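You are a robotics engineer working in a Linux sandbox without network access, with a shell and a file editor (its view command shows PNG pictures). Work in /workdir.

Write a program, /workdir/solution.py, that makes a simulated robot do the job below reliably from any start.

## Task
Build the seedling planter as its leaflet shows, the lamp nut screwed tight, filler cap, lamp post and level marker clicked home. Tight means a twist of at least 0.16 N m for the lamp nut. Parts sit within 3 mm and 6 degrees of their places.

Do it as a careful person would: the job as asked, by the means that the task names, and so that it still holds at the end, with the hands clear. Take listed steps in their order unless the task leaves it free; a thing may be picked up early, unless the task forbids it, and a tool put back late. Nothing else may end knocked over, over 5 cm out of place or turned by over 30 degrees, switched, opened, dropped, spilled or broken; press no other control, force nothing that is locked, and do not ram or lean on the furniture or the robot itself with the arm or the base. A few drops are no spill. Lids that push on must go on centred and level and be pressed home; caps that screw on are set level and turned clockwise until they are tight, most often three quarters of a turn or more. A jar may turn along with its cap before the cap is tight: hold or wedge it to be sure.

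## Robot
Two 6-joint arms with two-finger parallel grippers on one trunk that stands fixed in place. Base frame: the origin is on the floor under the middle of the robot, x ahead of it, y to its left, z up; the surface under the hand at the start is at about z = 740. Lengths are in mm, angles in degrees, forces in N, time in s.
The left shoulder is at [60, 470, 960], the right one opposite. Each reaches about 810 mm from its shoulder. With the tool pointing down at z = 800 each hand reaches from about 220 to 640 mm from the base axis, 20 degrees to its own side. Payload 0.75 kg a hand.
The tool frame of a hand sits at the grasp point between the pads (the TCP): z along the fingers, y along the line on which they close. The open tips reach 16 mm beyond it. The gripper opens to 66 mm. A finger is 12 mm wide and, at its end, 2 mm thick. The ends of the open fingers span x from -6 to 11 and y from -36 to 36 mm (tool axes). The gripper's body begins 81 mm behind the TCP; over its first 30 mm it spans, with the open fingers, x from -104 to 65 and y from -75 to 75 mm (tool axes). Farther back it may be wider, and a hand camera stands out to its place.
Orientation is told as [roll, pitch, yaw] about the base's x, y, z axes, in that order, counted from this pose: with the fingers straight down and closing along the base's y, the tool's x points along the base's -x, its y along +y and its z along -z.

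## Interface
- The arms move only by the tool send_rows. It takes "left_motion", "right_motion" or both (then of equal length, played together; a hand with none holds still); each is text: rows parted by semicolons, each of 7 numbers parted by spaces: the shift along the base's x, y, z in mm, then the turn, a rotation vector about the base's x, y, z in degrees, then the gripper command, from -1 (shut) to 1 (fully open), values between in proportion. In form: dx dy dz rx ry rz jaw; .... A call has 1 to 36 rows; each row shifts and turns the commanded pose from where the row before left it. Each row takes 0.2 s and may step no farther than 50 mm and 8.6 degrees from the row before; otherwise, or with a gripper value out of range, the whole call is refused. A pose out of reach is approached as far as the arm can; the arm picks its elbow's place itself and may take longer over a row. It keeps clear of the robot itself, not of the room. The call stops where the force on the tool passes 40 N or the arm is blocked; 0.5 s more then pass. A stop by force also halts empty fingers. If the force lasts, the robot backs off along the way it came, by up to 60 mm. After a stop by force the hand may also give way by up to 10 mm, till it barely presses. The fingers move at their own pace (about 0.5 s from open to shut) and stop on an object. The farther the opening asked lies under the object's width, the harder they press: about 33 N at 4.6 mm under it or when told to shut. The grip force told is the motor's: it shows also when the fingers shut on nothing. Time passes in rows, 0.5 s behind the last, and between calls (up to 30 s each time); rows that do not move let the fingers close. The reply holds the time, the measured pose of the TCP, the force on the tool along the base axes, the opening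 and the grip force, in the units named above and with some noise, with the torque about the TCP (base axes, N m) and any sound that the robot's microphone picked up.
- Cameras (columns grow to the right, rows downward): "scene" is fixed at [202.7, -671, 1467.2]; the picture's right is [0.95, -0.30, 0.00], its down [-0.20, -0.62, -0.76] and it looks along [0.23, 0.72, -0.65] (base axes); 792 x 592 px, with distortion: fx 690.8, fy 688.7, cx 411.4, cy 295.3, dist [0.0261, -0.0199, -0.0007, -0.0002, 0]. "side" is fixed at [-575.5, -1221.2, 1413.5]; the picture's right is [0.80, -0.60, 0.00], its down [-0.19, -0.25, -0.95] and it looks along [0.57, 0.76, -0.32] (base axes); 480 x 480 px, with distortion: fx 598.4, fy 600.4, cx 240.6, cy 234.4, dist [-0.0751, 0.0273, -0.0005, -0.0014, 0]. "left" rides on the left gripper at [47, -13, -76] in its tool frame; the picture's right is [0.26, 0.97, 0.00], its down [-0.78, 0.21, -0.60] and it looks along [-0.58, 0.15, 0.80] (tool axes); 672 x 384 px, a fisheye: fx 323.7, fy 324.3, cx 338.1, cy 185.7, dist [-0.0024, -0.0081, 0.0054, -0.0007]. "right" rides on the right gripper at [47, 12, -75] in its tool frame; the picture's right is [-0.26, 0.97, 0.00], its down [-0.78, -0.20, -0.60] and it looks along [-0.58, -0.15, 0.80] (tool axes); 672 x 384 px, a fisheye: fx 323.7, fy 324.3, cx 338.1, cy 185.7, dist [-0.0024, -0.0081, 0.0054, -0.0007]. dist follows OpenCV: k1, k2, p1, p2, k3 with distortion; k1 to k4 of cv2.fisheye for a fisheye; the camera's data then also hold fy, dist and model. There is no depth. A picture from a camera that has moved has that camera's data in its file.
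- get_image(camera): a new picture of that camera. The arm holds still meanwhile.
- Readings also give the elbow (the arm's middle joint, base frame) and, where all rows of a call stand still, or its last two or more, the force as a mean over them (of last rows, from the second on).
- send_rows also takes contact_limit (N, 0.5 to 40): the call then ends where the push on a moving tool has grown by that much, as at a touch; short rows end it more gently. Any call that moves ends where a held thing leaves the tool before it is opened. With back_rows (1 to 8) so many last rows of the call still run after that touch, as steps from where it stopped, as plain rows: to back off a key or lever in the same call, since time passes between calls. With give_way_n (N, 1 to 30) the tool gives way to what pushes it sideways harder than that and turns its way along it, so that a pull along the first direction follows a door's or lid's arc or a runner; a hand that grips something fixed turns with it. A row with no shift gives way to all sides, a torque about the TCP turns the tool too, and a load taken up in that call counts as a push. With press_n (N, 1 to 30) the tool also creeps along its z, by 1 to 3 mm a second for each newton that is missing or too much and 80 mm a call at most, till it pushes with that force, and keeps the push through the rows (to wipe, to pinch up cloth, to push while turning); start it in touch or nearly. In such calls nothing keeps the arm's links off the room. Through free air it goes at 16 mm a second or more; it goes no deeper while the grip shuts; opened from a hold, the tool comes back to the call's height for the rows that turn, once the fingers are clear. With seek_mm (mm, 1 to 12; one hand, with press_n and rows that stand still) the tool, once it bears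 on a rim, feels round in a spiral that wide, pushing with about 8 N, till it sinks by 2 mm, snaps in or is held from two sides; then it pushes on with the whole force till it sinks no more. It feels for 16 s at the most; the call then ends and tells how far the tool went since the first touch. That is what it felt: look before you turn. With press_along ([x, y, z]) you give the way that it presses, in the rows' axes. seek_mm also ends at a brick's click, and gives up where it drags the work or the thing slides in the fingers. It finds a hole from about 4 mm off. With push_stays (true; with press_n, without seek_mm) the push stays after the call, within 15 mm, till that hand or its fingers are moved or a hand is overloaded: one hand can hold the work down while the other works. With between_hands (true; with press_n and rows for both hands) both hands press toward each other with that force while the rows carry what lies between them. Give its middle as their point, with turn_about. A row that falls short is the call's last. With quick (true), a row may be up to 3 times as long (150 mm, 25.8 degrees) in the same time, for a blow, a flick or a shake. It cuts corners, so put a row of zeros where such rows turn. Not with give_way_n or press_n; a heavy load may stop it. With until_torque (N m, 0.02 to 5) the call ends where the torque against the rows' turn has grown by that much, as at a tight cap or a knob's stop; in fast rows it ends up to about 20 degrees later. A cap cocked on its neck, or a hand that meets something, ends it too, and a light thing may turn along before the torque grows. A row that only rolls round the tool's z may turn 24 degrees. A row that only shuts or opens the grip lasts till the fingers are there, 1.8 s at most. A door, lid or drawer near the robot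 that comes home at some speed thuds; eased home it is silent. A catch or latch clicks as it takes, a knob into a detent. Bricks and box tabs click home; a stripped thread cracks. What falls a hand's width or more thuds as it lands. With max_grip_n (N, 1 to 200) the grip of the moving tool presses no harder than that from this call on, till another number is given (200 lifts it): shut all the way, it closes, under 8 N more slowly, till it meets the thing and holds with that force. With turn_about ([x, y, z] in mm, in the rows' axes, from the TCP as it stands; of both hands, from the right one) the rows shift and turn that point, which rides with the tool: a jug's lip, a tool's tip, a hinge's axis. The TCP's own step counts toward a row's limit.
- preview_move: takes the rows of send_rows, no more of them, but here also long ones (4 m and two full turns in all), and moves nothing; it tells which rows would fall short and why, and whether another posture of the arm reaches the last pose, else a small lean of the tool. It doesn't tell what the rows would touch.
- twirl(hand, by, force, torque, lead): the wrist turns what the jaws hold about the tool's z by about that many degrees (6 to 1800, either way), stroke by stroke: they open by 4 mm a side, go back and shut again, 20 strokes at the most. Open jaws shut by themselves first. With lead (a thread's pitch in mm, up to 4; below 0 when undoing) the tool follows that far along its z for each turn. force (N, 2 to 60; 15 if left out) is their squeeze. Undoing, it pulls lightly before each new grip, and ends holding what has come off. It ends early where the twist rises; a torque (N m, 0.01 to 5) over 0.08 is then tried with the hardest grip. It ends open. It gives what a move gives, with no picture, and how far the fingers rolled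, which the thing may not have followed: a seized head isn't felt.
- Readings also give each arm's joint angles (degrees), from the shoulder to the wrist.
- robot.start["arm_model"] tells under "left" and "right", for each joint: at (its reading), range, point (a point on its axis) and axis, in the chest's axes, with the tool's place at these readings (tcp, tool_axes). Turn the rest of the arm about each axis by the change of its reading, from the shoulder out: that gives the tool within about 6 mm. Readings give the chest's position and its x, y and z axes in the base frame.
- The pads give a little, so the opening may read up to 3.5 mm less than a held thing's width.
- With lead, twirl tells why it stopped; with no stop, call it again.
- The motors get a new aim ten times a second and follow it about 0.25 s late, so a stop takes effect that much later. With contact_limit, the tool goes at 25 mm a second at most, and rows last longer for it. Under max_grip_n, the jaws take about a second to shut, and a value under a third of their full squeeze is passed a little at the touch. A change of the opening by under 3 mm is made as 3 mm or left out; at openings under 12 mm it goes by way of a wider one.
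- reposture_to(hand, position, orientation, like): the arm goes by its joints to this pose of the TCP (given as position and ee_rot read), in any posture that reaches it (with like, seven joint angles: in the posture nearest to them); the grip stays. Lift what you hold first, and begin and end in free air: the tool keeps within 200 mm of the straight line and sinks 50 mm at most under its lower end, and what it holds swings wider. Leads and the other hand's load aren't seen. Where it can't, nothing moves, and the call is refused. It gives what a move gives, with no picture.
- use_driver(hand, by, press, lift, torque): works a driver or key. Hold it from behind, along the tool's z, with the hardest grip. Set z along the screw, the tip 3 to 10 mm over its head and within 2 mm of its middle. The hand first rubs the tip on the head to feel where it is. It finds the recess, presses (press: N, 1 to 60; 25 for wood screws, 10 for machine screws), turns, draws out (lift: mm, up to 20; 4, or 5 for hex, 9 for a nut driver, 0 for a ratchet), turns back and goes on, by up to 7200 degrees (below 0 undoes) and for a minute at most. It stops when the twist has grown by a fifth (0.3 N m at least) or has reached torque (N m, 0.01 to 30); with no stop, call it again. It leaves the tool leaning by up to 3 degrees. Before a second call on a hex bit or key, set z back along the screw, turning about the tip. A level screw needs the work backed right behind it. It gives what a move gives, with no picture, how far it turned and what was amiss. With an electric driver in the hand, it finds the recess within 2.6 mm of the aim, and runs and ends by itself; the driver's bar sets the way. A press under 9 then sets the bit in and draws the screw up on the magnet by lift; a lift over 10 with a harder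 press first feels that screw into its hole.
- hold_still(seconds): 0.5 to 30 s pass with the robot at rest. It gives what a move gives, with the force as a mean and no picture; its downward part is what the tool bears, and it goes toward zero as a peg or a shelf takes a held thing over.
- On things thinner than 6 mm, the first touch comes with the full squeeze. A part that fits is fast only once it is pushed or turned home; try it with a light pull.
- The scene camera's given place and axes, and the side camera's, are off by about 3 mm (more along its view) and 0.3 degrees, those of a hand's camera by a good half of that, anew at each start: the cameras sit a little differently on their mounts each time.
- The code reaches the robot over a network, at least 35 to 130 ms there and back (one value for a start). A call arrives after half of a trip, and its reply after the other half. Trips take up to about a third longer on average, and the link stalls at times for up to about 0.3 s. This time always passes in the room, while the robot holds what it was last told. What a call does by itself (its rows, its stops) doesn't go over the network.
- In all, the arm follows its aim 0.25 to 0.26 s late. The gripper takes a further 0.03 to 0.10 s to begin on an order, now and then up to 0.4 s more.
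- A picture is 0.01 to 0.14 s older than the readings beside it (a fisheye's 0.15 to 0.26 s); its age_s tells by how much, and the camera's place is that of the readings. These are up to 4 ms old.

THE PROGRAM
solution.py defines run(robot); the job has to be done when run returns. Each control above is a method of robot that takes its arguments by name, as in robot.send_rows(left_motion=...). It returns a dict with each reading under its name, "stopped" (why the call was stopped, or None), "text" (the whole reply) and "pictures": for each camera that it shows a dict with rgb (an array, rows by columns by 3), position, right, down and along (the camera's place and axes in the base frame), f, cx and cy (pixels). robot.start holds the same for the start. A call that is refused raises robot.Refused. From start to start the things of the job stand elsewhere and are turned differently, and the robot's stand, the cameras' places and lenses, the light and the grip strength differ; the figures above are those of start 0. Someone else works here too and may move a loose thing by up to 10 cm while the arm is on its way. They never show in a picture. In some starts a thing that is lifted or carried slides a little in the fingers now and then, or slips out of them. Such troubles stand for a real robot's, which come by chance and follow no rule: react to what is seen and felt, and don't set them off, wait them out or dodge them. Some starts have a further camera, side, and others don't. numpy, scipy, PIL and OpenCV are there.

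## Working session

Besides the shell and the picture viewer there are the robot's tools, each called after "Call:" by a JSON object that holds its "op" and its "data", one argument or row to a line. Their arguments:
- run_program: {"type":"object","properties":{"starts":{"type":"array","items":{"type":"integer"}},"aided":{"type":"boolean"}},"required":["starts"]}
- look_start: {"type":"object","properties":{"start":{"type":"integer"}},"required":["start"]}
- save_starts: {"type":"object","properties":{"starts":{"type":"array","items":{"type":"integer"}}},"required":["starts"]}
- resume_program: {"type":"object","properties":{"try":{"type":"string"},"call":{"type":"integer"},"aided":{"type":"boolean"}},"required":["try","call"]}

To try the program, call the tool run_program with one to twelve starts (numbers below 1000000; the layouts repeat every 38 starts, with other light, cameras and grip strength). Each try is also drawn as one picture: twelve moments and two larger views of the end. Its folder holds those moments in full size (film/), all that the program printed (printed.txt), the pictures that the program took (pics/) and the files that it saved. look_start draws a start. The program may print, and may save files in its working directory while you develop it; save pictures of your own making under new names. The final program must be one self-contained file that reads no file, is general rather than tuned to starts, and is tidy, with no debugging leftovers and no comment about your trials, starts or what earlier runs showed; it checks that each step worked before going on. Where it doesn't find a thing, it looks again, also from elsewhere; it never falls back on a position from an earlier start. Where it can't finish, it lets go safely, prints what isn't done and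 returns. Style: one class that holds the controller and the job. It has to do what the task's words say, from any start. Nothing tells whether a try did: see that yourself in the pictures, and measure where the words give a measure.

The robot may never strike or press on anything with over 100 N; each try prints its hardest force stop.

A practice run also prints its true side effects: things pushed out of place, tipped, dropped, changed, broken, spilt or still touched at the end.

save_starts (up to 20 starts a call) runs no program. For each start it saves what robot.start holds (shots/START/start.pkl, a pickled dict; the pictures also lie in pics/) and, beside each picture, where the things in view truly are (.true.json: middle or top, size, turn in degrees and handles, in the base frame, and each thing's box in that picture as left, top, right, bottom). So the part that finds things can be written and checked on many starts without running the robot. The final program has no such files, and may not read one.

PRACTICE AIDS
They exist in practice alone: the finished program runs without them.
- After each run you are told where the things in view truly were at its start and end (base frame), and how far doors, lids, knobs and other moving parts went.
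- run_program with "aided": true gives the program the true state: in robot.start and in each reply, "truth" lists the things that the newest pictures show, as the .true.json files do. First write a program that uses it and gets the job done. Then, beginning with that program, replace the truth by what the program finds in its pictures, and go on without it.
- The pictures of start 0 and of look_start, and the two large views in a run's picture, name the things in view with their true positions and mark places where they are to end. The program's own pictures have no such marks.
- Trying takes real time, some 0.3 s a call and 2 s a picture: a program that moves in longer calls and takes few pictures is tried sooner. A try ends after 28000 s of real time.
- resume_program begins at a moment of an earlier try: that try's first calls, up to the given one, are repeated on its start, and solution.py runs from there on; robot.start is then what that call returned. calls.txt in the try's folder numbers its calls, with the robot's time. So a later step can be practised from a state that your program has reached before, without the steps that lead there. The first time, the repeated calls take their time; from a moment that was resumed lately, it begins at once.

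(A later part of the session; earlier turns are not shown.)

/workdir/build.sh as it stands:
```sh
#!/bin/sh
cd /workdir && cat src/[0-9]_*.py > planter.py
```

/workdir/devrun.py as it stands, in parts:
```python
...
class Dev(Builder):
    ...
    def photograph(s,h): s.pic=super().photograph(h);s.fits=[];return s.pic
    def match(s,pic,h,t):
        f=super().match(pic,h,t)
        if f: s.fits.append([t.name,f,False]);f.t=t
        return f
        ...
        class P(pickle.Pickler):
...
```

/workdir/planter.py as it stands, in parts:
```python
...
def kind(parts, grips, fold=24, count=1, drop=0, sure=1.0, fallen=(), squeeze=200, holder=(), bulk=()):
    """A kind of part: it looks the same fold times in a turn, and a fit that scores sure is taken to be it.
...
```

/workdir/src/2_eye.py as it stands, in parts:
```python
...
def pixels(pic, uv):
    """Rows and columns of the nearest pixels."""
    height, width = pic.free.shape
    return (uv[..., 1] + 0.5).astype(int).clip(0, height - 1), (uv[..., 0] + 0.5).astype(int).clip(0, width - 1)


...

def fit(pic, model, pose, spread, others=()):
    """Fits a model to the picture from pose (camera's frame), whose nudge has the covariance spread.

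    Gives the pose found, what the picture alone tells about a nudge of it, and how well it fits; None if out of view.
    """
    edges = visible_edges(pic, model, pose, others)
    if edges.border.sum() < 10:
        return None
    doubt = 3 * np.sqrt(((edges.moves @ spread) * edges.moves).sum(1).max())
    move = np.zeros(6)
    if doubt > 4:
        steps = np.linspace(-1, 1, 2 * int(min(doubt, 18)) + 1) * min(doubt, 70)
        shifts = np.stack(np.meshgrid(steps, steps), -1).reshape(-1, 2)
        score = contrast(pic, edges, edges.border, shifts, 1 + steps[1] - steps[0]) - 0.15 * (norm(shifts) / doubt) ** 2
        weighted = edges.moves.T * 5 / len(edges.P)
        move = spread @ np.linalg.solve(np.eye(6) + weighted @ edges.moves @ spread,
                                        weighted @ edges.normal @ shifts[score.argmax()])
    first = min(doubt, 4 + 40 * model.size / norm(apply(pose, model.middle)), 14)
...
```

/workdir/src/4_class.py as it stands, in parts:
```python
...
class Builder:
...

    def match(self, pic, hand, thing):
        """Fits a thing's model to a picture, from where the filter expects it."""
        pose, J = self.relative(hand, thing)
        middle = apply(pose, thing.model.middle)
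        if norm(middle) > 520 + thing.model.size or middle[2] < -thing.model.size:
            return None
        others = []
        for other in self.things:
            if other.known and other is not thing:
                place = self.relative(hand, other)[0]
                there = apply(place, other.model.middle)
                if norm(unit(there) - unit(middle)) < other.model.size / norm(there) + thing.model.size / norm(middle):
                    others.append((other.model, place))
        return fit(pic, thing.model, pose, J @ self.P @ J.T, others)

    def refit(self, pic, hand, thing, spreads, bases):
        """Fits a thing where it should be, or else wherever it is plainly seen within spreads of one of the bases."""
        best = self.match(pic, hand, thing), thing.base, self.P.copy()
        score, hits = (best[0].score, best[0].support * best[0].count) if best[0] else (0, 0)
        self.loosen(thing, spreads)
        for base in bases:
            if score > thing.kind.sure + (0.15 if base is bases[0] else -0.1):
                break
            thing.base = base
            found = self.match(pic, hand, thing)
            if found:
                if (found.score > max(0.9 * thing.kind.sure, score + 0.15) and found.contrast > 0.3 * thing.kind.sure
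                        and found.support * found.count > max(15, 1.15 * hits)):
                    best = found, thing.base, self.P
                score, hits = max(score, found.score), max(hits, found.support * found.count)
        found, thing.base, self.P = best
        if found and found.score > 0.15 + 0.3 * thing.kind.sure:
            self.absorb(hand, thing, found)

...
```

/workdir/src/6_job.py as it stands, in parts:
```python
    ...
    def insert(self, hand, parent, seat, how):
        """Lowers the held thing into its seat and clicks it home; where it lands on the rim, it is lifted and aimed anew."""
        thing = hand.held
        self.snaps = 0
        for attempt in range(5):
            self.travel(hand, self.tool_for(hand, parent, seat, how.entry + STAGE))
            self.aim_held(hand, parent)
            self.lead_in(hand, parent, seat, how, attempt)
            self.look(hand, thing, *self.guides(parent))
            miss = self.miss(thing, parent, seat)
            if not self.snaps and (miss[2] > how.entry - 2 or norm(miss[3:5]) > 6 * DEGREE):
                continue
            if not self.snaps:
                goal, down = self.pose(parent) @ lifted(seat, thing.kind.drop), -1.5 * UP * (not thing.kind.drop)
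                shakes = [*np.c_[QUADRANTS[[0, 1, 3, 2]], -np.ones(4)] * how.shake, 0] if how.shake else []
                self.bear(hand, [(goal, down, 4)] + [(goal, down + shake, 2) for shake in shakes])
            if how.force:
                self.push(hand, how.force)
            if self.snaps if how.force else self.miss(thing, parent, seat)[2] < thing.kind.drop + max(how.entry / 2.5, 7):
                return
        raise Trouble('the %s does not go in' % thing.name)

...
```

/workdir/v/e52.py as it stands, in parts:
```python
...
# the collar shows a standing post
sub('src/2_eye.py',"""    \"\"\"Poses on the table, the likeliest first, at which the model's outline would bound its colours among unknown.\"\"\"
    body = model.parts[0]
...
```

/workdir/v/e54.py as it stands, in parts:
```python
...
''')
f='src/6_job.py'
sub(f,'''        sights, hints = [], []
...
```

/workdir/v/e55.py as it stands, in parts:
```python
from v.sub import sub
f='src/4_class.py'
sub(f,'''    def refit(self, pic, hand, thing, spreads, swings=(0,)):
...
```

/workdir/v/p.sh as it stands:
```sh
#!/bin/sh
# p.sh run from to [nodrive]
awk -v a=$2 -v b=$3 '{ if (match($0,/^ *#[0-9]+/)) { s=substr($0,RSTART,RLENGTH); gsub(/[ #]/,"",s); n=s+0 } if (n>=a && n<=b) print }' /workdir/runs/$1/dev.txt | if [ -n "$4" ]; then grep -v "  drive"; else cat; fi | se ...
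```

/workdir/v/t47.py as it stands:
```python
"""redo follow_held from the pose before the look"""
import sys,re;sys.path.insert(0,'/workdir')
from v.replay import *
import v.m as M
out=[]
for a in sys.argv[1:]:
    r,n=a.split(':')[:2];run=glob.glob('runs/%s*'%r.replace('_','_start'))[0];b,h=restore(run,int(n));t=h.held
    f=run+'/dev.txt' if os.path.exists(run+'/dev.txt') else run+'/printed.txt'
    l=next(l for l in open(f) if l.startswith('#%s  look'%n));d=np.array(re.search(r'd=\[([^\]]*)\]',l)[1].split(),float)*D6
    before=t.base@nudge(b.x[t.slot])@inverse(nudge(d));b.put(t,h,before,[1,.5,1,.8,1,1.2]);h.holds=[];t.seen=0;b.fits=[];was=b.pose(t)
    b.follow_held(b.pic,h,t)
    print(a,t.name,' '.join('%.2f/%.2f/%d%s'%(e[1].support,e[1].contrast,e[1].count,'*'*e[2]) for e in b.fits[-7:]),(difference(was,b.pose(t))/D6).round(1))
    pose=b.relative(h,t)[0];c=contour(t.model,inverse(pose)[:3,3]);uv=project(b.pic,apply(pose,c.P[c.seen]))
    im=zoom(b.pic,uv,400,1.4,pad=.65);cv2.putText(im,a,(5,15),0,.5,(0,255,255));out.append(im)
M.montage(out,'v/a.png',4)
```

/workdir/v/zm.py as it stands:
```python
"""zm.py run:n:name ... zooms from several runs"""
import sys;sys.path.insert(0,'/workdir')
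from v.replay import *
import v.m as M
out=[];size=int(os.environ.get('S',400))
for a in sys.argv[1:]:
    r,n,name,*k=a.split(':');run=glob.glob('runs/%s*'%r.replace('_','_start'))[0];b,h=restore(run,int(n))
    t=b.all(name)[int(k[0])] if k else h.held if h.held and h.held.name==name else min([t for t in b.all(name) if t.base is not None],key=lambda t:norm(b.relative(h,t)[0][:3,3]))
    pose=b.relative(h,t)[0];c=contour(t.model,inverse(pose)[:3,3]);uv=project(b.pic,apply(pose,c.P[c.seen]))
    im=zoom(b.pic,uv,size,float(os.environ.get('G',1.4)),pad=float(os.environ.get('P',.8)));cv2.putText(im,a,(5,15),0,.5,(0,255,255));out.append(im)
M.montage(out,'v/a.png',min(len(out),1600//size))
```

View /workdir/v/a.png

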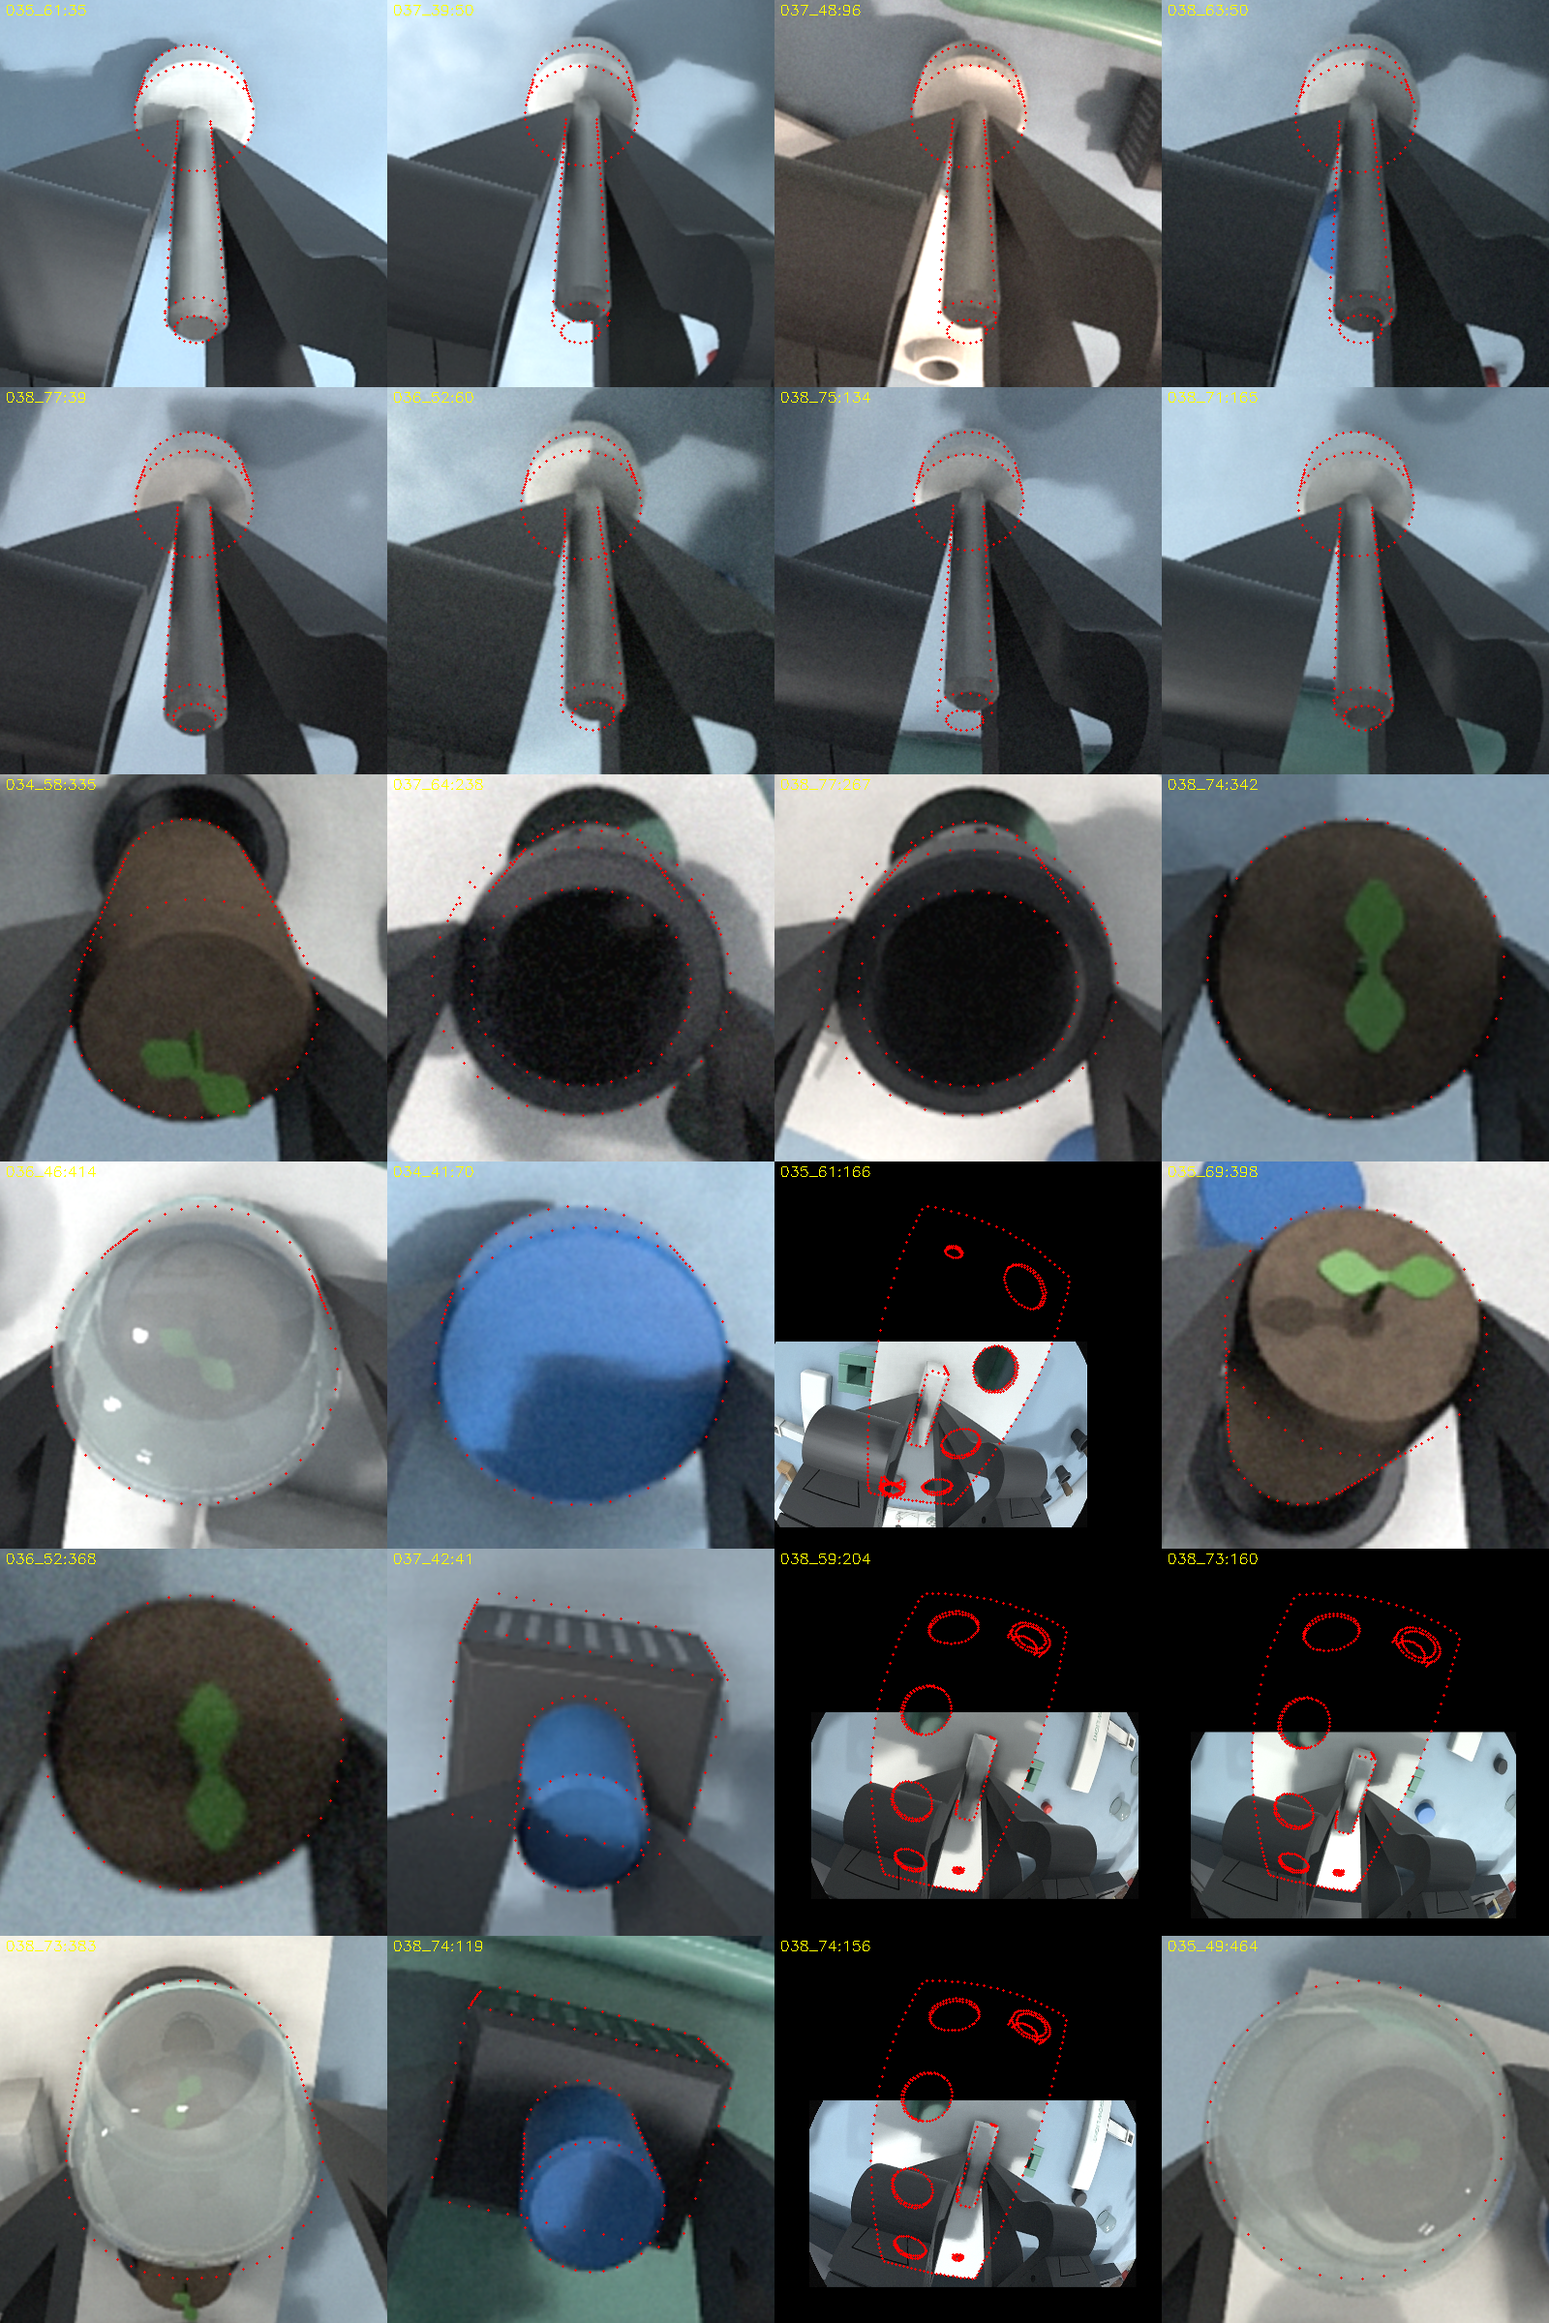

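```bash
cd /workdir && cat > v/e56.py <<'E'
from v.sub import sub
f='src/2_eye.py'
sub(f,'''def fit(pic, model, pose, spread, others=()):
    """Fits a model to the picture from pose (camera's frame), whose nudge has the covariance spread.
''','''def fit(pic, model, pose, spread, others, farthest):
    """Fits a model to the picture from pose (camera's frame), whose nudge has the covariance spread, within farthest pixels.
''')
sub(f,'''    doubt = 3 * np.sqrt(((edges.moves @ spread) * edges.moves).sum(1).max())
''','''    doubt = min(3 * np.sqrt(((edges.moves @ spread) * edges.moves).sum(1).max()), farthest)
''')
f='src/4_class.py'
sub(f,'''    def match(self, pic, hand, thing):''','''    def match(self, pic, hand, thing, farthest=np.inf):''')
sub(f,'''J @ self.P @ J.T, others)''','''J @ self.P @ J.T, others, farthest)''')
sub(f,'''        best = self.match(pic, hand, thing), thing.base, self.P.copy()
        score, hits = (best[0].score, best[0].support * best[0].count) if best[0] else (0, 0)
''','''        found = max((self.match(pic, hand, thing, farthest) for farthest in (4, np.inf)), key=lambda f: f.score if f else 0)
        best = found, thing.base, self.P.copy()
        score, hits = (found.score, found.support * found.count) if found else (0, 0)
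''')
sub('devrun.py','''    def match(s,pic,h,t):
        f=super().match(pic,h,t)''','''    def match(s,pic,h,t,*a):
        f=super().match(pic,h,t,*a)''')
E
PYTHONPATH=. python v/e56.py && ./build.sh && python v/t47.py 035_61:35 037_39:50 037_48:96 038_63:50 038_77:39 036_52:60 038_75:134 038_71:165 037_64:238 038_77:267 036_46:414 035_49:464
```

```text
035_61:35 float 0.98/0.52/44 1.00/0.54/43* [-0.4 -0.4  1.4 -0.2 -0.   0. ]
037_39:50 float 0.89/0.23/45* 0.36/0.32/42 0.49/0.47/43 [-0.3 -0.2  0.2 -0.4  0.2  0. ]
037_48:96 float 0.88/0.40/41* 0.41/0.39/39 0.38/0.27/39 [-0.1 -0.3  1.6  0.7  0.4 -0. ]
038_63:50 float 0.91/0.22/43* 0.35/0.38/40 0.41/0.36/39 [ 0.3  0.2  0.5 -0.1 -0.1  0. ]
038_77:39 float 0.98/0.35/43* 0.29/0.44/41 [-0.4  1.3  0.5  0.6  0.2 -0. ]
036_52:60 float 0.90/0.28/41* 0.43/0.47/37 0.51/0.56/37 [-0.  -0.3 -0.1 -1.2  0.   0. ]
038_75:134 float 0.84/0.25/43* 0.44/0.36/41 0.40/0.41/40 [ 0.  -0.6  0.2 -0.8 -0.1  0. ]
038_71:165 float 0.88/0.22/41* 0.88/0.22/41 0.44/0.34/39 [-0.1  0.2 -0.1 -0.6 -0.   0. ]
037_64:238 pot 0.44/0.13/45 0.38/0.41/47* 0.46/0.38/48 [-1.   0.1 -3.  -0.2  0.  -0.1]
038_77:267 pot 0.24/0.13/45 0.53/0.41/45* 0.63/0.47/46 [-0.9  0.6 -2.   0.3  0.  -0. ]
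036_46:414 dome 0.70/0.10/50* 0.43/0.02/47 0.53/0.28/43 [-0.5  0.9  0.1  1.5  1.5 -0.1]
035_49:464 dome 0.51/0.26/37* 0.51/0.25/37 0.32/0.23/37 [ 0.4 -0.1  0.5 -0.  -0.1  0. ]
```

View /workdir/v/a.png

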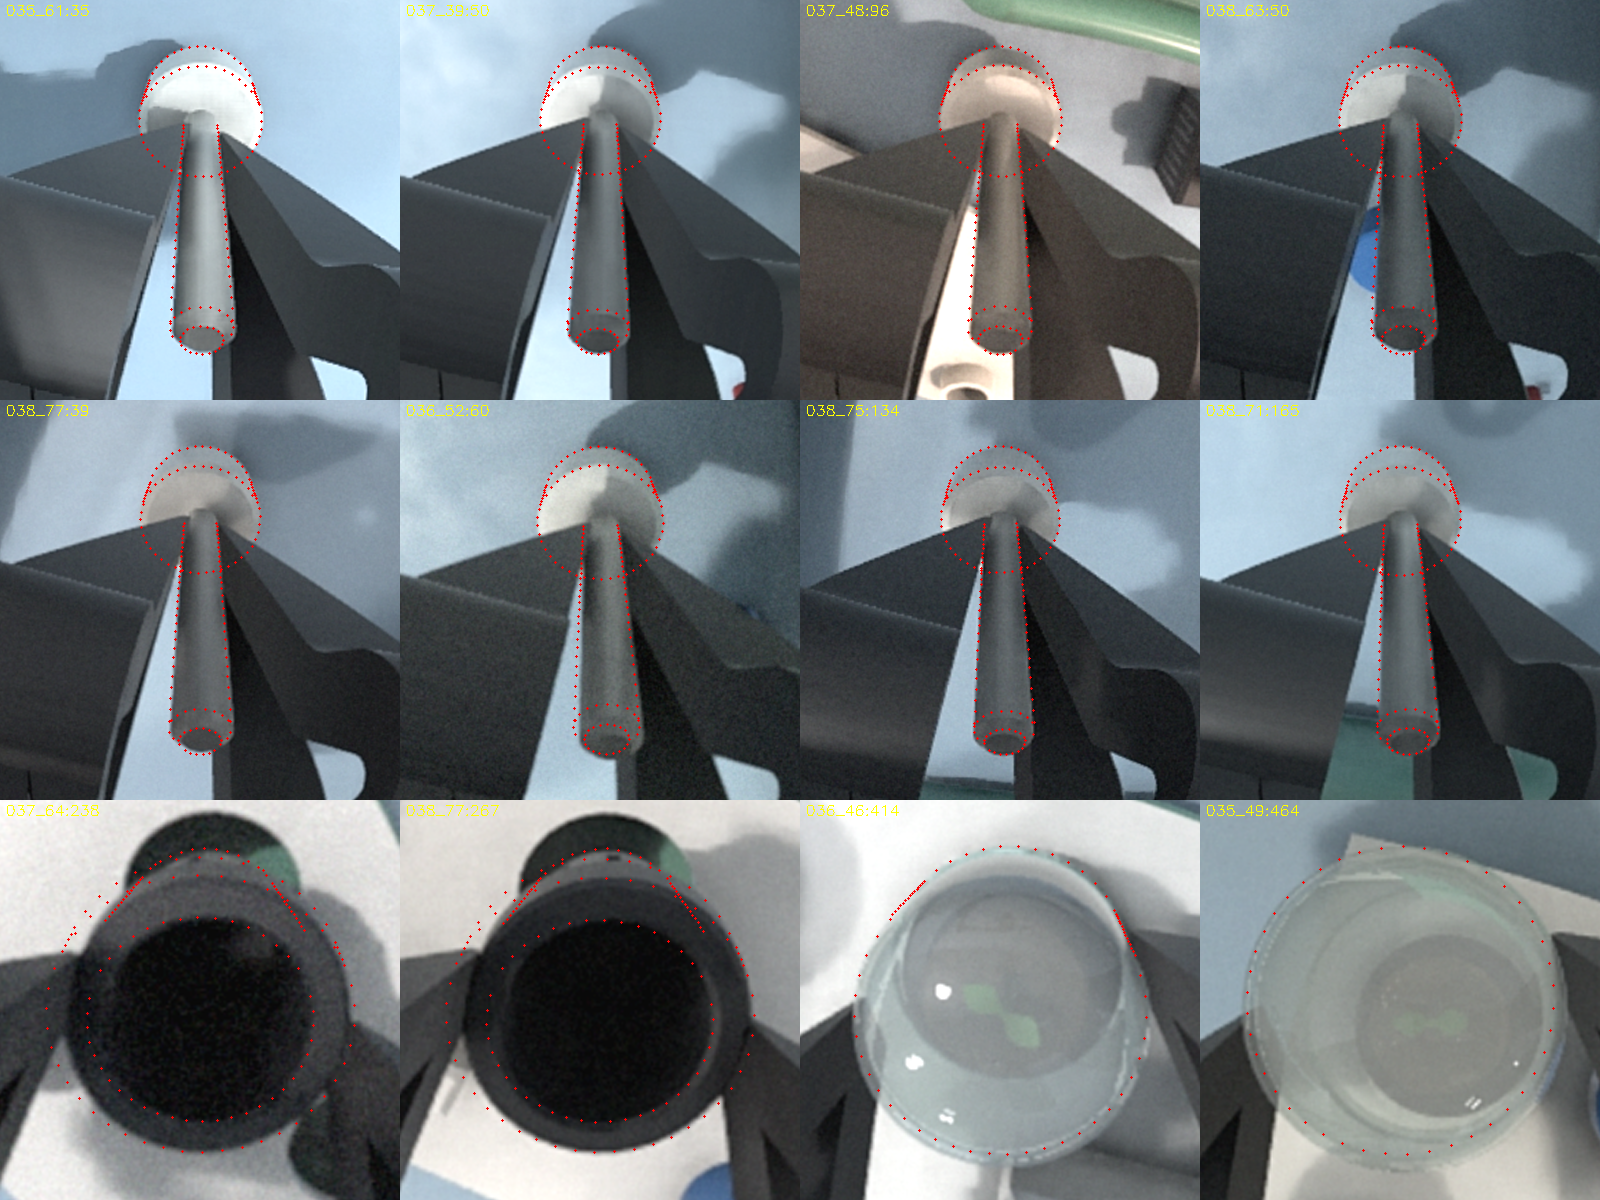

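```bash
cd /workdir && v/p.sh 038_start72 535 562; S=480 P=1.5 python v/zm.py 038_72:544:nut 038_72:547:nut 038_72:552:nut 038_72:556:nut 2>&1 | tail -1
```

```text
#535 drive r 5 mv [-0.3 -1.5 -6.1 -0.7 8.1 0.6] err [0.07 0.64 -0.32 0.07 0.2 0.01] tcp [-0.2 1.1 -4.1] C F[-1.6, 0.0, -7.4] gap 37.2
#536 look r head[0.94/0.91/79] d=[-0.5 -0.1 0.1 2.4 0.1 -0.1] post[0.71/-0.02/56] d=[-0.2 0. 0. 0. 0. -0.]
#536 miss head [-0.3 -0. 0.1 2.4 0.1 -0.]
#536 CHECKPOINT fit_in nut t=915 real 1533
#536 PICK nut (538.1,-135.6,739.8 y-0.0 l0.1) right cost 1.2 tilt 0 [34. 66. -54. 3. 80. -142.]
#537 drive r 20 mv [-12.9 29. -21.8 -6.1 -1.2 -102.4] err [0.05 -0.17 0.36 -0.03 -0.31 0.01] tcp [-0.2 0.3 -0.2] 
#538 look r nut[0.78/0.52/58] d=[-0.2 0.1 0. 0. 0. 0.]
#539 drive r 4 mv [-0. 2. 1.5 0.1 -3.4 0.1] err [0.1 0.56 -1.32 -0.11 0.77 -0.09] tcp [0.8 1.3 1.] 
#540 drive r 4 mv [-0.1 1.1 1.6 0.1 -2.8 0.1] err [-0. 0.35 -0.91 -0.09 0.69 0.19] tcp [0.6 0. 1.] 
#541 drive r 1 mv [0. -0.1 0.9 0.1 -1. -0.2] err [-0.3 0.04 -0.49 -0.09 0.46 -0.13] tcp [2.3 -2.5 2.1] 
#542 drive r 1 mv [0.3 -0. 0.5 0.1 -0.5 0.1] err [-0.08 0. -0.35 -0.04 0.07 0.07] tcp [1.7 -0.1 1.7] 
#543 drive r 1 mv [0.1 -0. 0.4 0. -0.1 -0.1] err [0.09 -0.02 -0.33 0.02 0.15 0.04] tcp [0.3 1.4 1.9] 
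#544 drive r 1 mv [-0.1 0. 0.3 -0. -0.2 -0.] err [0.02 -0.12 0.15 -0. -0.08 -0.15] tcp [-0.1 0.1 0.5] 
#545 grip 0 gap 27.3 F 33.0
#546 drive r 3 mv [0. -2. -0.3 -0. 2.3 0.] err [-0.08 1.52 -1.65 0.02 1. -0.04] tcp [-0.3 -1.1 -7.] C F[2.1, 2.2, -7.1] gap 27.3
#547 look r nut[0.90/0.67/31] d=[-1.3 0.2 -0.2 0.1 -0.8 -0.1]
#548 drive r 13 mv [15.4 -22.4 0.8 0.4 21.3 15.] err [0.11 -0.35 1.04 -0.12 -0.46 -0.09] tcp [-1.3 -0.5 -2.] 
#549 look r nut[] d=[0.2 0.3 0.4 0. -0.1 -0.1] post[0.68/0.00/22] d=[0. -0.1 -0.2 -0. -0. 0.1] head[0.89/0.69/63] d=[0. 0.3 -0. 0.1 -0.1 0.2]
#550 drive r 3 mv [-0.1 -0.6 3.4 0.2 -3. -0.1] err [0.04 0.49 -0.52 -0.13 0.44 -0.13] tcp [0.2 0. -1.9] 
#551 drive r 4 mv [-0. -0.5 3.1 0.1 -2.5 0.1] err [0.02 0.06 -1.31 0.06 0.66 0.22] tcp [0.8 1.4 6.1] C F[15.4, 18.5, 7.5] gap 27.3
#552 look r nut[] d=[-0.1 -0.1 -0.1 -0. -0. -0.] !post[0.39/0.00/23] d=[-0.1 -0.2 -0. -0. -0. 0.] head[0.94/0.65/46] d=[-0.2 -0.2 0. 0. 0. 0.]
#552 miss nut [0.5 0.9 4.6 0.1 -0.1 -0.2]
#553 drive r 4 mv [-0. 0. 1.6 -0. -1. -0.3] err [0. -0.45 -1.06 -0.08 0.21 0.3] tcp [1.7 1.6 9.5] C F[13.1, 15.4, 19.3] gap 27.3
#553 miss nut [1.9 1.5 5.8 0.6 -0.6 -0.3]
 #554 send_rows ['heard: thud']
#554 grip 38 gap 38.1 F 0.1
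#555 drive r 5 mv [-0. 4.7 -17.5 -0. 12.8 0.1] err [0.02 0.37 -1.01 0.02 0.3 0.36] tcp [0.6 1. 1.4] C F[-16.1, -18.3, -7.8] gap 38.1
#556 look r !nut[0.10/0.03/52] d=[0. -0.1 -0. 0. -0. -0.] post[0.72/0.00/18] d=[0.1 -0.1 -0. 0. -0. -0.] head[1.00/0.93/59] d=[0. -0.1 -0.1 0. -0. -0.]
#556 miss nut [0. 0. 0. 0. 0. 0.]
#557 drive r 15 mv [-8.9 -18.8 31.9 12.4 -21.2 71.1] err [0.06 0.52 -0.74 -0.12 0.21 0.25] tcp [1.5 1.4 -0.7] 
#558 look r !nut[0.15/-0.00/55] d=[-0.2 0.6 -0.3 -0. -0. 0.1] post[0.62/0.04/39] d=[-0.1 0.4 -0.3 -0. -0. 0.1] head[0.98/0.94/84] d=[-0. 0.5 -0.1 -0.1 -0.1 0.]
#558 miss nut [0. 0. 0. 0. 0. 0.]
Trouble: the nut does not sit in its place.
#559 drive r 7 mv [3.3 10.5 2.3 -12.7 -5. -17.3] err [0.06 0.38 -0.71 0.04 0.41 0.05] tcp [0.4 1.3 0.2] 
#560 look r !nut[] d=[0. 0. 0. 0. 0. 0.]
#561 drive r 19 mv [8.8 -16.1 18.7 -0.1 -2.7 108.8] err [0.09 0.37 -0.75 -0.06 0.38 -0.22] tcp [0.7 1.8 0.8] 
#562 look r !nut[0.68/0.94/31] d=[0. 0. 0. 0. 0. 0.]
FileNotFoundError: [Errno 2] No such file or directory: 'runs/038_start72/ov/544.pkl'
```

```bash
cd /workdir && S=400 P=1.3 python v/zm.py 038_72:547:nut 038_72:549:nut 038_72:552:nut 038_72:556:nut 038_77:552:nut 038_77:555:nut 038_77:559:nut 038_71:657:nut 2>&1 | tail -1; for r in runs/03[678]*; do f=$r/dev.txt; [ -f $f ] || f=$r/printed.txt; echo ${r#runs/} $(grep "miss nut" $f | head -3 | sed 's/.*\[ */[/; s/  */ /g' | awk '{print $1,$2,$3"]"}'); done
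```

```text
FileNotFoundError: [Errno 2] No such file or directory: 'runs/038_start71/ov/657.pkl'
036_start38 [0.3 -0.3 -0.5] [0.6 -0.1 -0.5] [-0.4 -0.6 0.]
036_start40 [0. -0. -0.7] [0.1 0.3 -0.7] [-0.2 -0.5 0.1]
036_start42
036_start43 [0.2 -0.4 -1.1] [0.3 -0.3 -1.1] [-0.2 -0.6 0.]
036_start44 [-0.8 0.2 -1.5] [-0.8 0.3 -1.4] [-0.2 -0.3 0.]
036_start45
036_start46 [1.5 0.2 0.4] [1.6 0.5 -0.1] [-0.3 0. 0.3]
036_start48
036_start51
036_start52 [0.9 0. -0.9] [1. 0.2 -0.8] [-0.2 -0.1 0.1]
036_start54
036_start57 [0.1 0.5 -0.3] [0.7 1. 2.9] [-0.3 -0.1 0.2]
037_start39 [0.2 0.1 0.1] [0.2 0.1 0.1] [-0.2 -0.3 0.3]
037_start42 [0.8 1. 5.2] [-0.8 0.4 0.2] [-0.1 -0.1 0.2]
037_start45 [0.2 -0.3 -0.4] [0.4 -0.1 -0.5] [-0.4 -0.4 0.1]
037_start48 [-0.1 0.5 -0.8] [0.2 0.7 -0.8] [-0.3 -0.4 0.2]
037_start51 [-0.5 -0.7 -0.1] [-0.4 -0.7 -0.2] [0.1 -0.2 0.2]
037_start59
037_start60 [-0.2 -0.3 0.3] [-0.3 -0.1 -0.] [-0.1 -0.3 0.1]
037_start63
037_start64
037_start65 [-0.4 -0.7 -0.8] [-0.3 -0.8 -0.9] [0.2 -0.2 0.2]
037_start67 [-0.1 -0. -0.5] [-0.1 -0.1 -0.6] [-0.2 -0.1 0.2]
037_start70 [0.9 -1.2 -0.6] [1.2 -1. -0.6] [-0.6 -0.1 0.3]
038_start50 [0.7 -0.5 -0.8] [0.7 -0.5 -0.9] [-0.4 -0.3 0.2]
038_start59 [-0.6 0.6 -0.8] [-0.8 0.4 -0.6] [-0. -0.3 0.2]
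038_start63 [1. 0.3 -0.7] [1.2 0.5 -0.8] [-0.3 -0.2 0.3]
038_start64 [-0.3 -0.2 -0.6] [-0.4 -0.2 -0.5] [0.2 -0.4 0.1]
038_start71 [-0.6 0.2 -0.5] [-0.5 0.4 -0.5] [-0. -0.5 0.3]
038_start72 [0.5 0.9 4.6] [1.9 1.5 5.8] [0. 0. 0.]
038_start73 [-0.3 0.3 1.2] [-0.4 0.5 -0.1] [0.3 -0.3 0.2]
038_start74 [-0.6 -0.7 -0.3] [-0.3 -0.7 -0.4] [0.1 -0.1 0.2]
038_start75 [-0.4 0.1 -0.7] [-0.6 -0.2 -0.6] [-0.2 -0. 0.3]
038_start76 [-0.1 -0.2 -0.7] [-0.1 -0.1 -0.7] [-0.1 -0.4 0.1]
038_start77 [0.2 1.3 1.3] [0.4 1.6 1.2] [-0. -0.4 0.2]
038_start78 [-0.3 -0.7 -0.5] [-0.2 -0.6 -0.5] [-0.1 -0.3 0.2]
```

View /workdir/v/a.png

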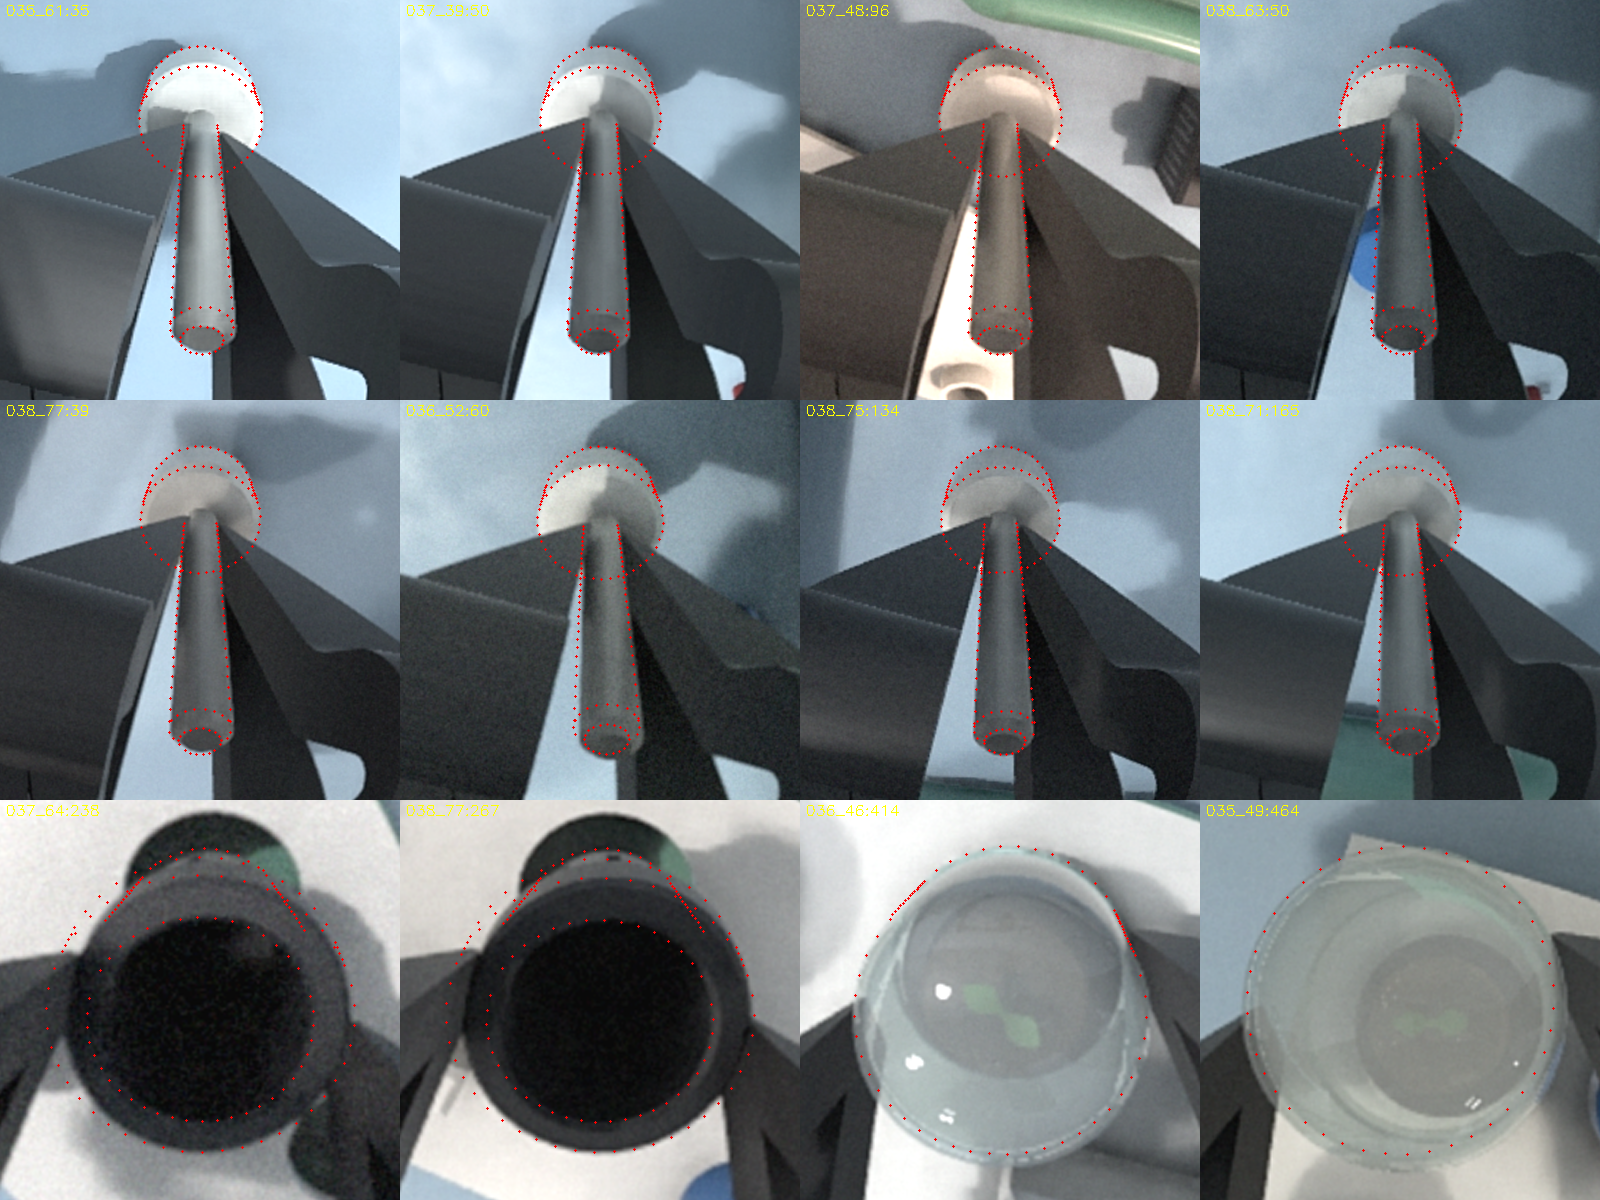

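```bash
cd /workdir && cat > v/t48.py <<'E'
import sys,re,glob,os,collections
import numpy as np
first=collections.defaultdict(list);final=collections.defaultdict(list);tries=collections.defaultdict(list)
for run in sorted(sum([glob.glob('runs/%s*'%a) for a in sys.argv[1:]],[])):
    f=run+'/dev.txt' if os.path.exists(run+'/dev.txt') else run+'/printed.txt'
    held=None;ms=[];prev=''
    for l in open(f):
        m=re.match(r'#(\d+) PICK (\w+)',l)
        if m: name=m[2]
        if re.match(r'#\d+  grip 0',l): held=name;ms=[]
        elif re.match(r'#\d+  grip',l):
            if ms and held: final[held].append((ms[-1][0],run[5:].replace('start',''),ms[-1][2]));tries[held].append(sum(m[1] for m in ms))
            held=None;ms=[]
        elif l.startswith('Trouble'): 
            if ms and held: tries[held].append(9)
            ms=[]
        m=re.match(r'#(\d+)  miss (\w+) \[([^\]]*)\]',l)
        if m and m[2]==held: ms.append((float(m[3].split()[2]),' look ' in prev,m[1]))
        prev=l
for n,v in final.items():
    z=np.array([a[0] for a in v]);v.sort(reverse=True)
    print(n,len(z),'pct',np.percentile(z,[0,10,50,90]).round(1),'top',v[:4],'tries',sorted(collections.Counter(tries[n]).items()))
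E
python v/t48.py 036 037 038; v/p.sh 038_start73 440 482 1
```

```text
pump 31 pct [-1.1  0.1  1.3  2.7] top [(3.3, '038_74', '126'), (3.0, '037_42', '137'), (2.8, '037_51', '142'), (2.7, '037_65', '134')] tries [(1, 30), (2, 1), (9, 1)]
float 31 pct [-0.1  0.6  1.2  2.4] top [(4.6, '038_59', '189'), (3.1, '038_77', '158'), (3.0, '038_74', '143'), (2.4, '036_57', '169')] tries [(1, 31), (9, 2)]
deck 33 pct [-0.9 -0.5  0.3  2.4] top [(3.7, '038_71', '242'), (3.7, '037_42', '171'), (2.8, '036_57', '189'), (2.4, '038_74', '162')] tries [(1, 33)]
marker 31 pct [1.3 2.1 2.9 4.7] top [(5.0, '038_50', '197'), (4.9, '037_48', '195'), (4.8, '036_54', '227'), (4.7, '037_45', '194')] tries [(1, 31)]
cap 31 pct [1.1 1.3 2.7 4.6] top [(7.2, '036_44', '230'), (5.5, '038_76', '265'), (5.3, '036_38', '263'), (4.6, '038_71', '305')] tries [(1, 31)]
pot 124 pct [1.6 3.2 4.3 6. ] top [(8.5, '038_78', '275'), (7.7, '038_73', '260'), (7.5, '038_72', '304'), (7.4, '037_67', '258')] tries [(1, 124), (9, 2)]
plug 124 pct [1.  4.1 5.7 7.1] top [(10.5, '038_72', '366'), (8.9, '037_39', '378'), (8.6, '037_51', '378'), (8.6, '036_44', '339')] tries [(1, 124)]
dome 119 pct [-4.5 -2.2 -0.3  1.2] top [(4.6, '038_59', '460'), (3.0, '036_40', '390'), (2.4, '038_50', '469'), (2.4, '037_51', '435')] tries [(1, 117), (2, 2)]
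post 28 pct [18.8 19.9 21.4 23.4] top [(24.8, '037_39', '499'), (24.0, '038_63', '475'), (23.8, '038_72', '510'), (23.2, '038_71', '605')] tries [(1, 20), (2, 8), (9, 1)]
head 28 pct [-2.2 -1.8 -1.3  0.6] top [(1.3, '038_71', '646'), (0.9, '036_57', '512'), (0.7, '038_59', '530'), (0.6, '037_42', '505')] tries [(1, 27), (4, 1), (9, 4)]
nut 29 pct [-1.4 -0.9 -0.5  0.4] top [(5.8, '038_72', '553'), (2.9, '036_57', '536'), (1.2, '038_77', '556'), (0.2, '038_72', '599')] tries [(1, 29)]
#440 look r dome[0.62/0.30/74] d=[-0.8 -0.4 0.1 1. -0.6 -0.] deck[1.00/0.93/49] d=[-0.1 0. 0. 0. -0. -0.]
#440 miss dome [-0.7 -0.5 0.2 1. -0.6 0.]
#440 CHECKPOINT fit_in post t=768 real 1222
#440 PICK post (263.9,-301.8,735.0 y-90.2 l0.0) right cost 0.0 tilt 0 [39. -12. 43. 4. 57. -143.]
#443 look r post[0.58/0.54/107] d=[0. -2.1 0. -0. -0. 0.1]
#447 grip 0 gap 15.1 F 32.9
#449 look r post[0.56/0.49/86] d=[-1.6 -2.5 -1.5 -2. 0.6 -0.1]
#451 look r post[0.53/0.82/88] d=[1.2 4.8 -6.3 2.4 -0.4 -0.] trough[0.72/0.74/92] d=[-0. 0.1 0. -0. 0. 0.2] deck[1.00/0.93/33] d=[-0.1 0.1 -0. -0. 0. 0.1]
#458 look r post[0.88/0.82/91] d=[-0.1 0.7 -1.6 0.3 -0. 0.1] trough[0.71/0.62/83] d=[0.2 0.2 0. -0. 0. -0.] deck[1.00/1.00/30] d=[0.1 0.2 -0. -0. 0. -0.1]
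#458 miss post [-3.6 2.7 34. 0.9 0.9 0.2]
#460 look r post[0.90/0.82/91] d=[-0.3 0.2 -0.1 0.1 0.1 0.] trough[0.79/0.57/39] d=[-0. 0.2 -0. -0. 0. 0.1] deck[1.00/0.96/29] d=[-0.1 0.1 -0. -0. 0. 0.]
#463 look r post[0.62/0.75/88] d=[1.1 -7.6 -0.5 -2.7 -0.2 -0.] trough[0.76/0.56/51] d=[0.1 -0.1 0. -0. 0. -0.] deck[1.00/1.00/32] d=[0.1 -0.1 0. -0. -0. -0.]
#463 miss post [-3.4 -8.6 32.8 -2.4 0.7 0.3]
#465 look r post[0.65/0.84/88] d=[0. 0.8 0.3 0.2 0. -0.1] trough[0.74/0.51/93] d=[-0.1 0.3 0. -0. 0. -0.] deck[1.00/1.00/34] d=[-0.1 0.3 0. -0. -0. -0.]
#468 look r post[0.56/0.82/85] d=[0.3 -4.7 1.1 -1.5 -0. -0.] trough[0.67/0.59/96] d=[0. -0.2 0. 0. 0. 0.1] deck[1.00/0.99/35] d=[-0. -0.2 -0. -0. -0. 0.]
#468 miss post [-1.8 -0.8 33.4 -1. 0.7 0.]
#470 look r post[0.56/0.87/84] d=[0.5 0.6 0.2 0.2 -0.1 0.1] trough[0.70/0.68/96] d=[-0.1 -0. 0. 0. 0. 0.] deck[1.00/1.00/35] d=[-0.1 -0. 0. -0. -0. 0.]
#474 look r post[0.58/0.82/79] d=[0.6 -6.4 0.4 -2.1 -0.2 0.] trough[0.64/0.65/98] d=[-0. 0. 0. -0. 0. 0.] deck[1.00/0.99/35] d=[-0. 0. 0. -0. -0. -0.]
#474 miss post [-1.4 -3.8 33.7 -1.4 0.4 0.]
#476 look r post[0.57/0.86/79] d=[0.4 0.7 -0. 0.2 -0.2 0.] trough[0.65/0.76/98] d=[0.1 0.2 0. -0. 0. 0.] deck[1.00/0.99/38] d=[0.1 0.2 0. -0. -0. 0.]
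#480 look r post[0.50/0.80/84] d=[0.1 4.7 1.3 1.6 -0.1 0.1] trough[0.67/0.71/98] d=[-0.2 0.1 -0. -0. 0. -0.] deck[1.00/0.95/42] d=[-0.2 0.1 -0. -0. -0. -0.]
#480 miss post [-2.4 4.8 33.5 2.1 0.5 0.1]
Trouble: the post does not go in.
#480 SET DOWN post (262.0,-100.0,735.0 y0.0 l0.0)
```

```bash
cd /workdir && cat > v/e57.py <<'E'
from v.sub import sub
sub('src/6_job.py','''< thing.kind.drop + max(how.entry / 2.5, 7):''','''< thing.kind.drop + 0.35 * how.entry + 1.8:''')
E
PYTHONPATH=. python v/e57.py && ./build.sh; S=530 P=0.55 python v/zm.py 038_73:449:post 038_73:458:post 038_73:463:post 038_73:468:post 038_73:474:post 038_73:480:post 2>&1 | tail -1
```

```text
(no output)
```

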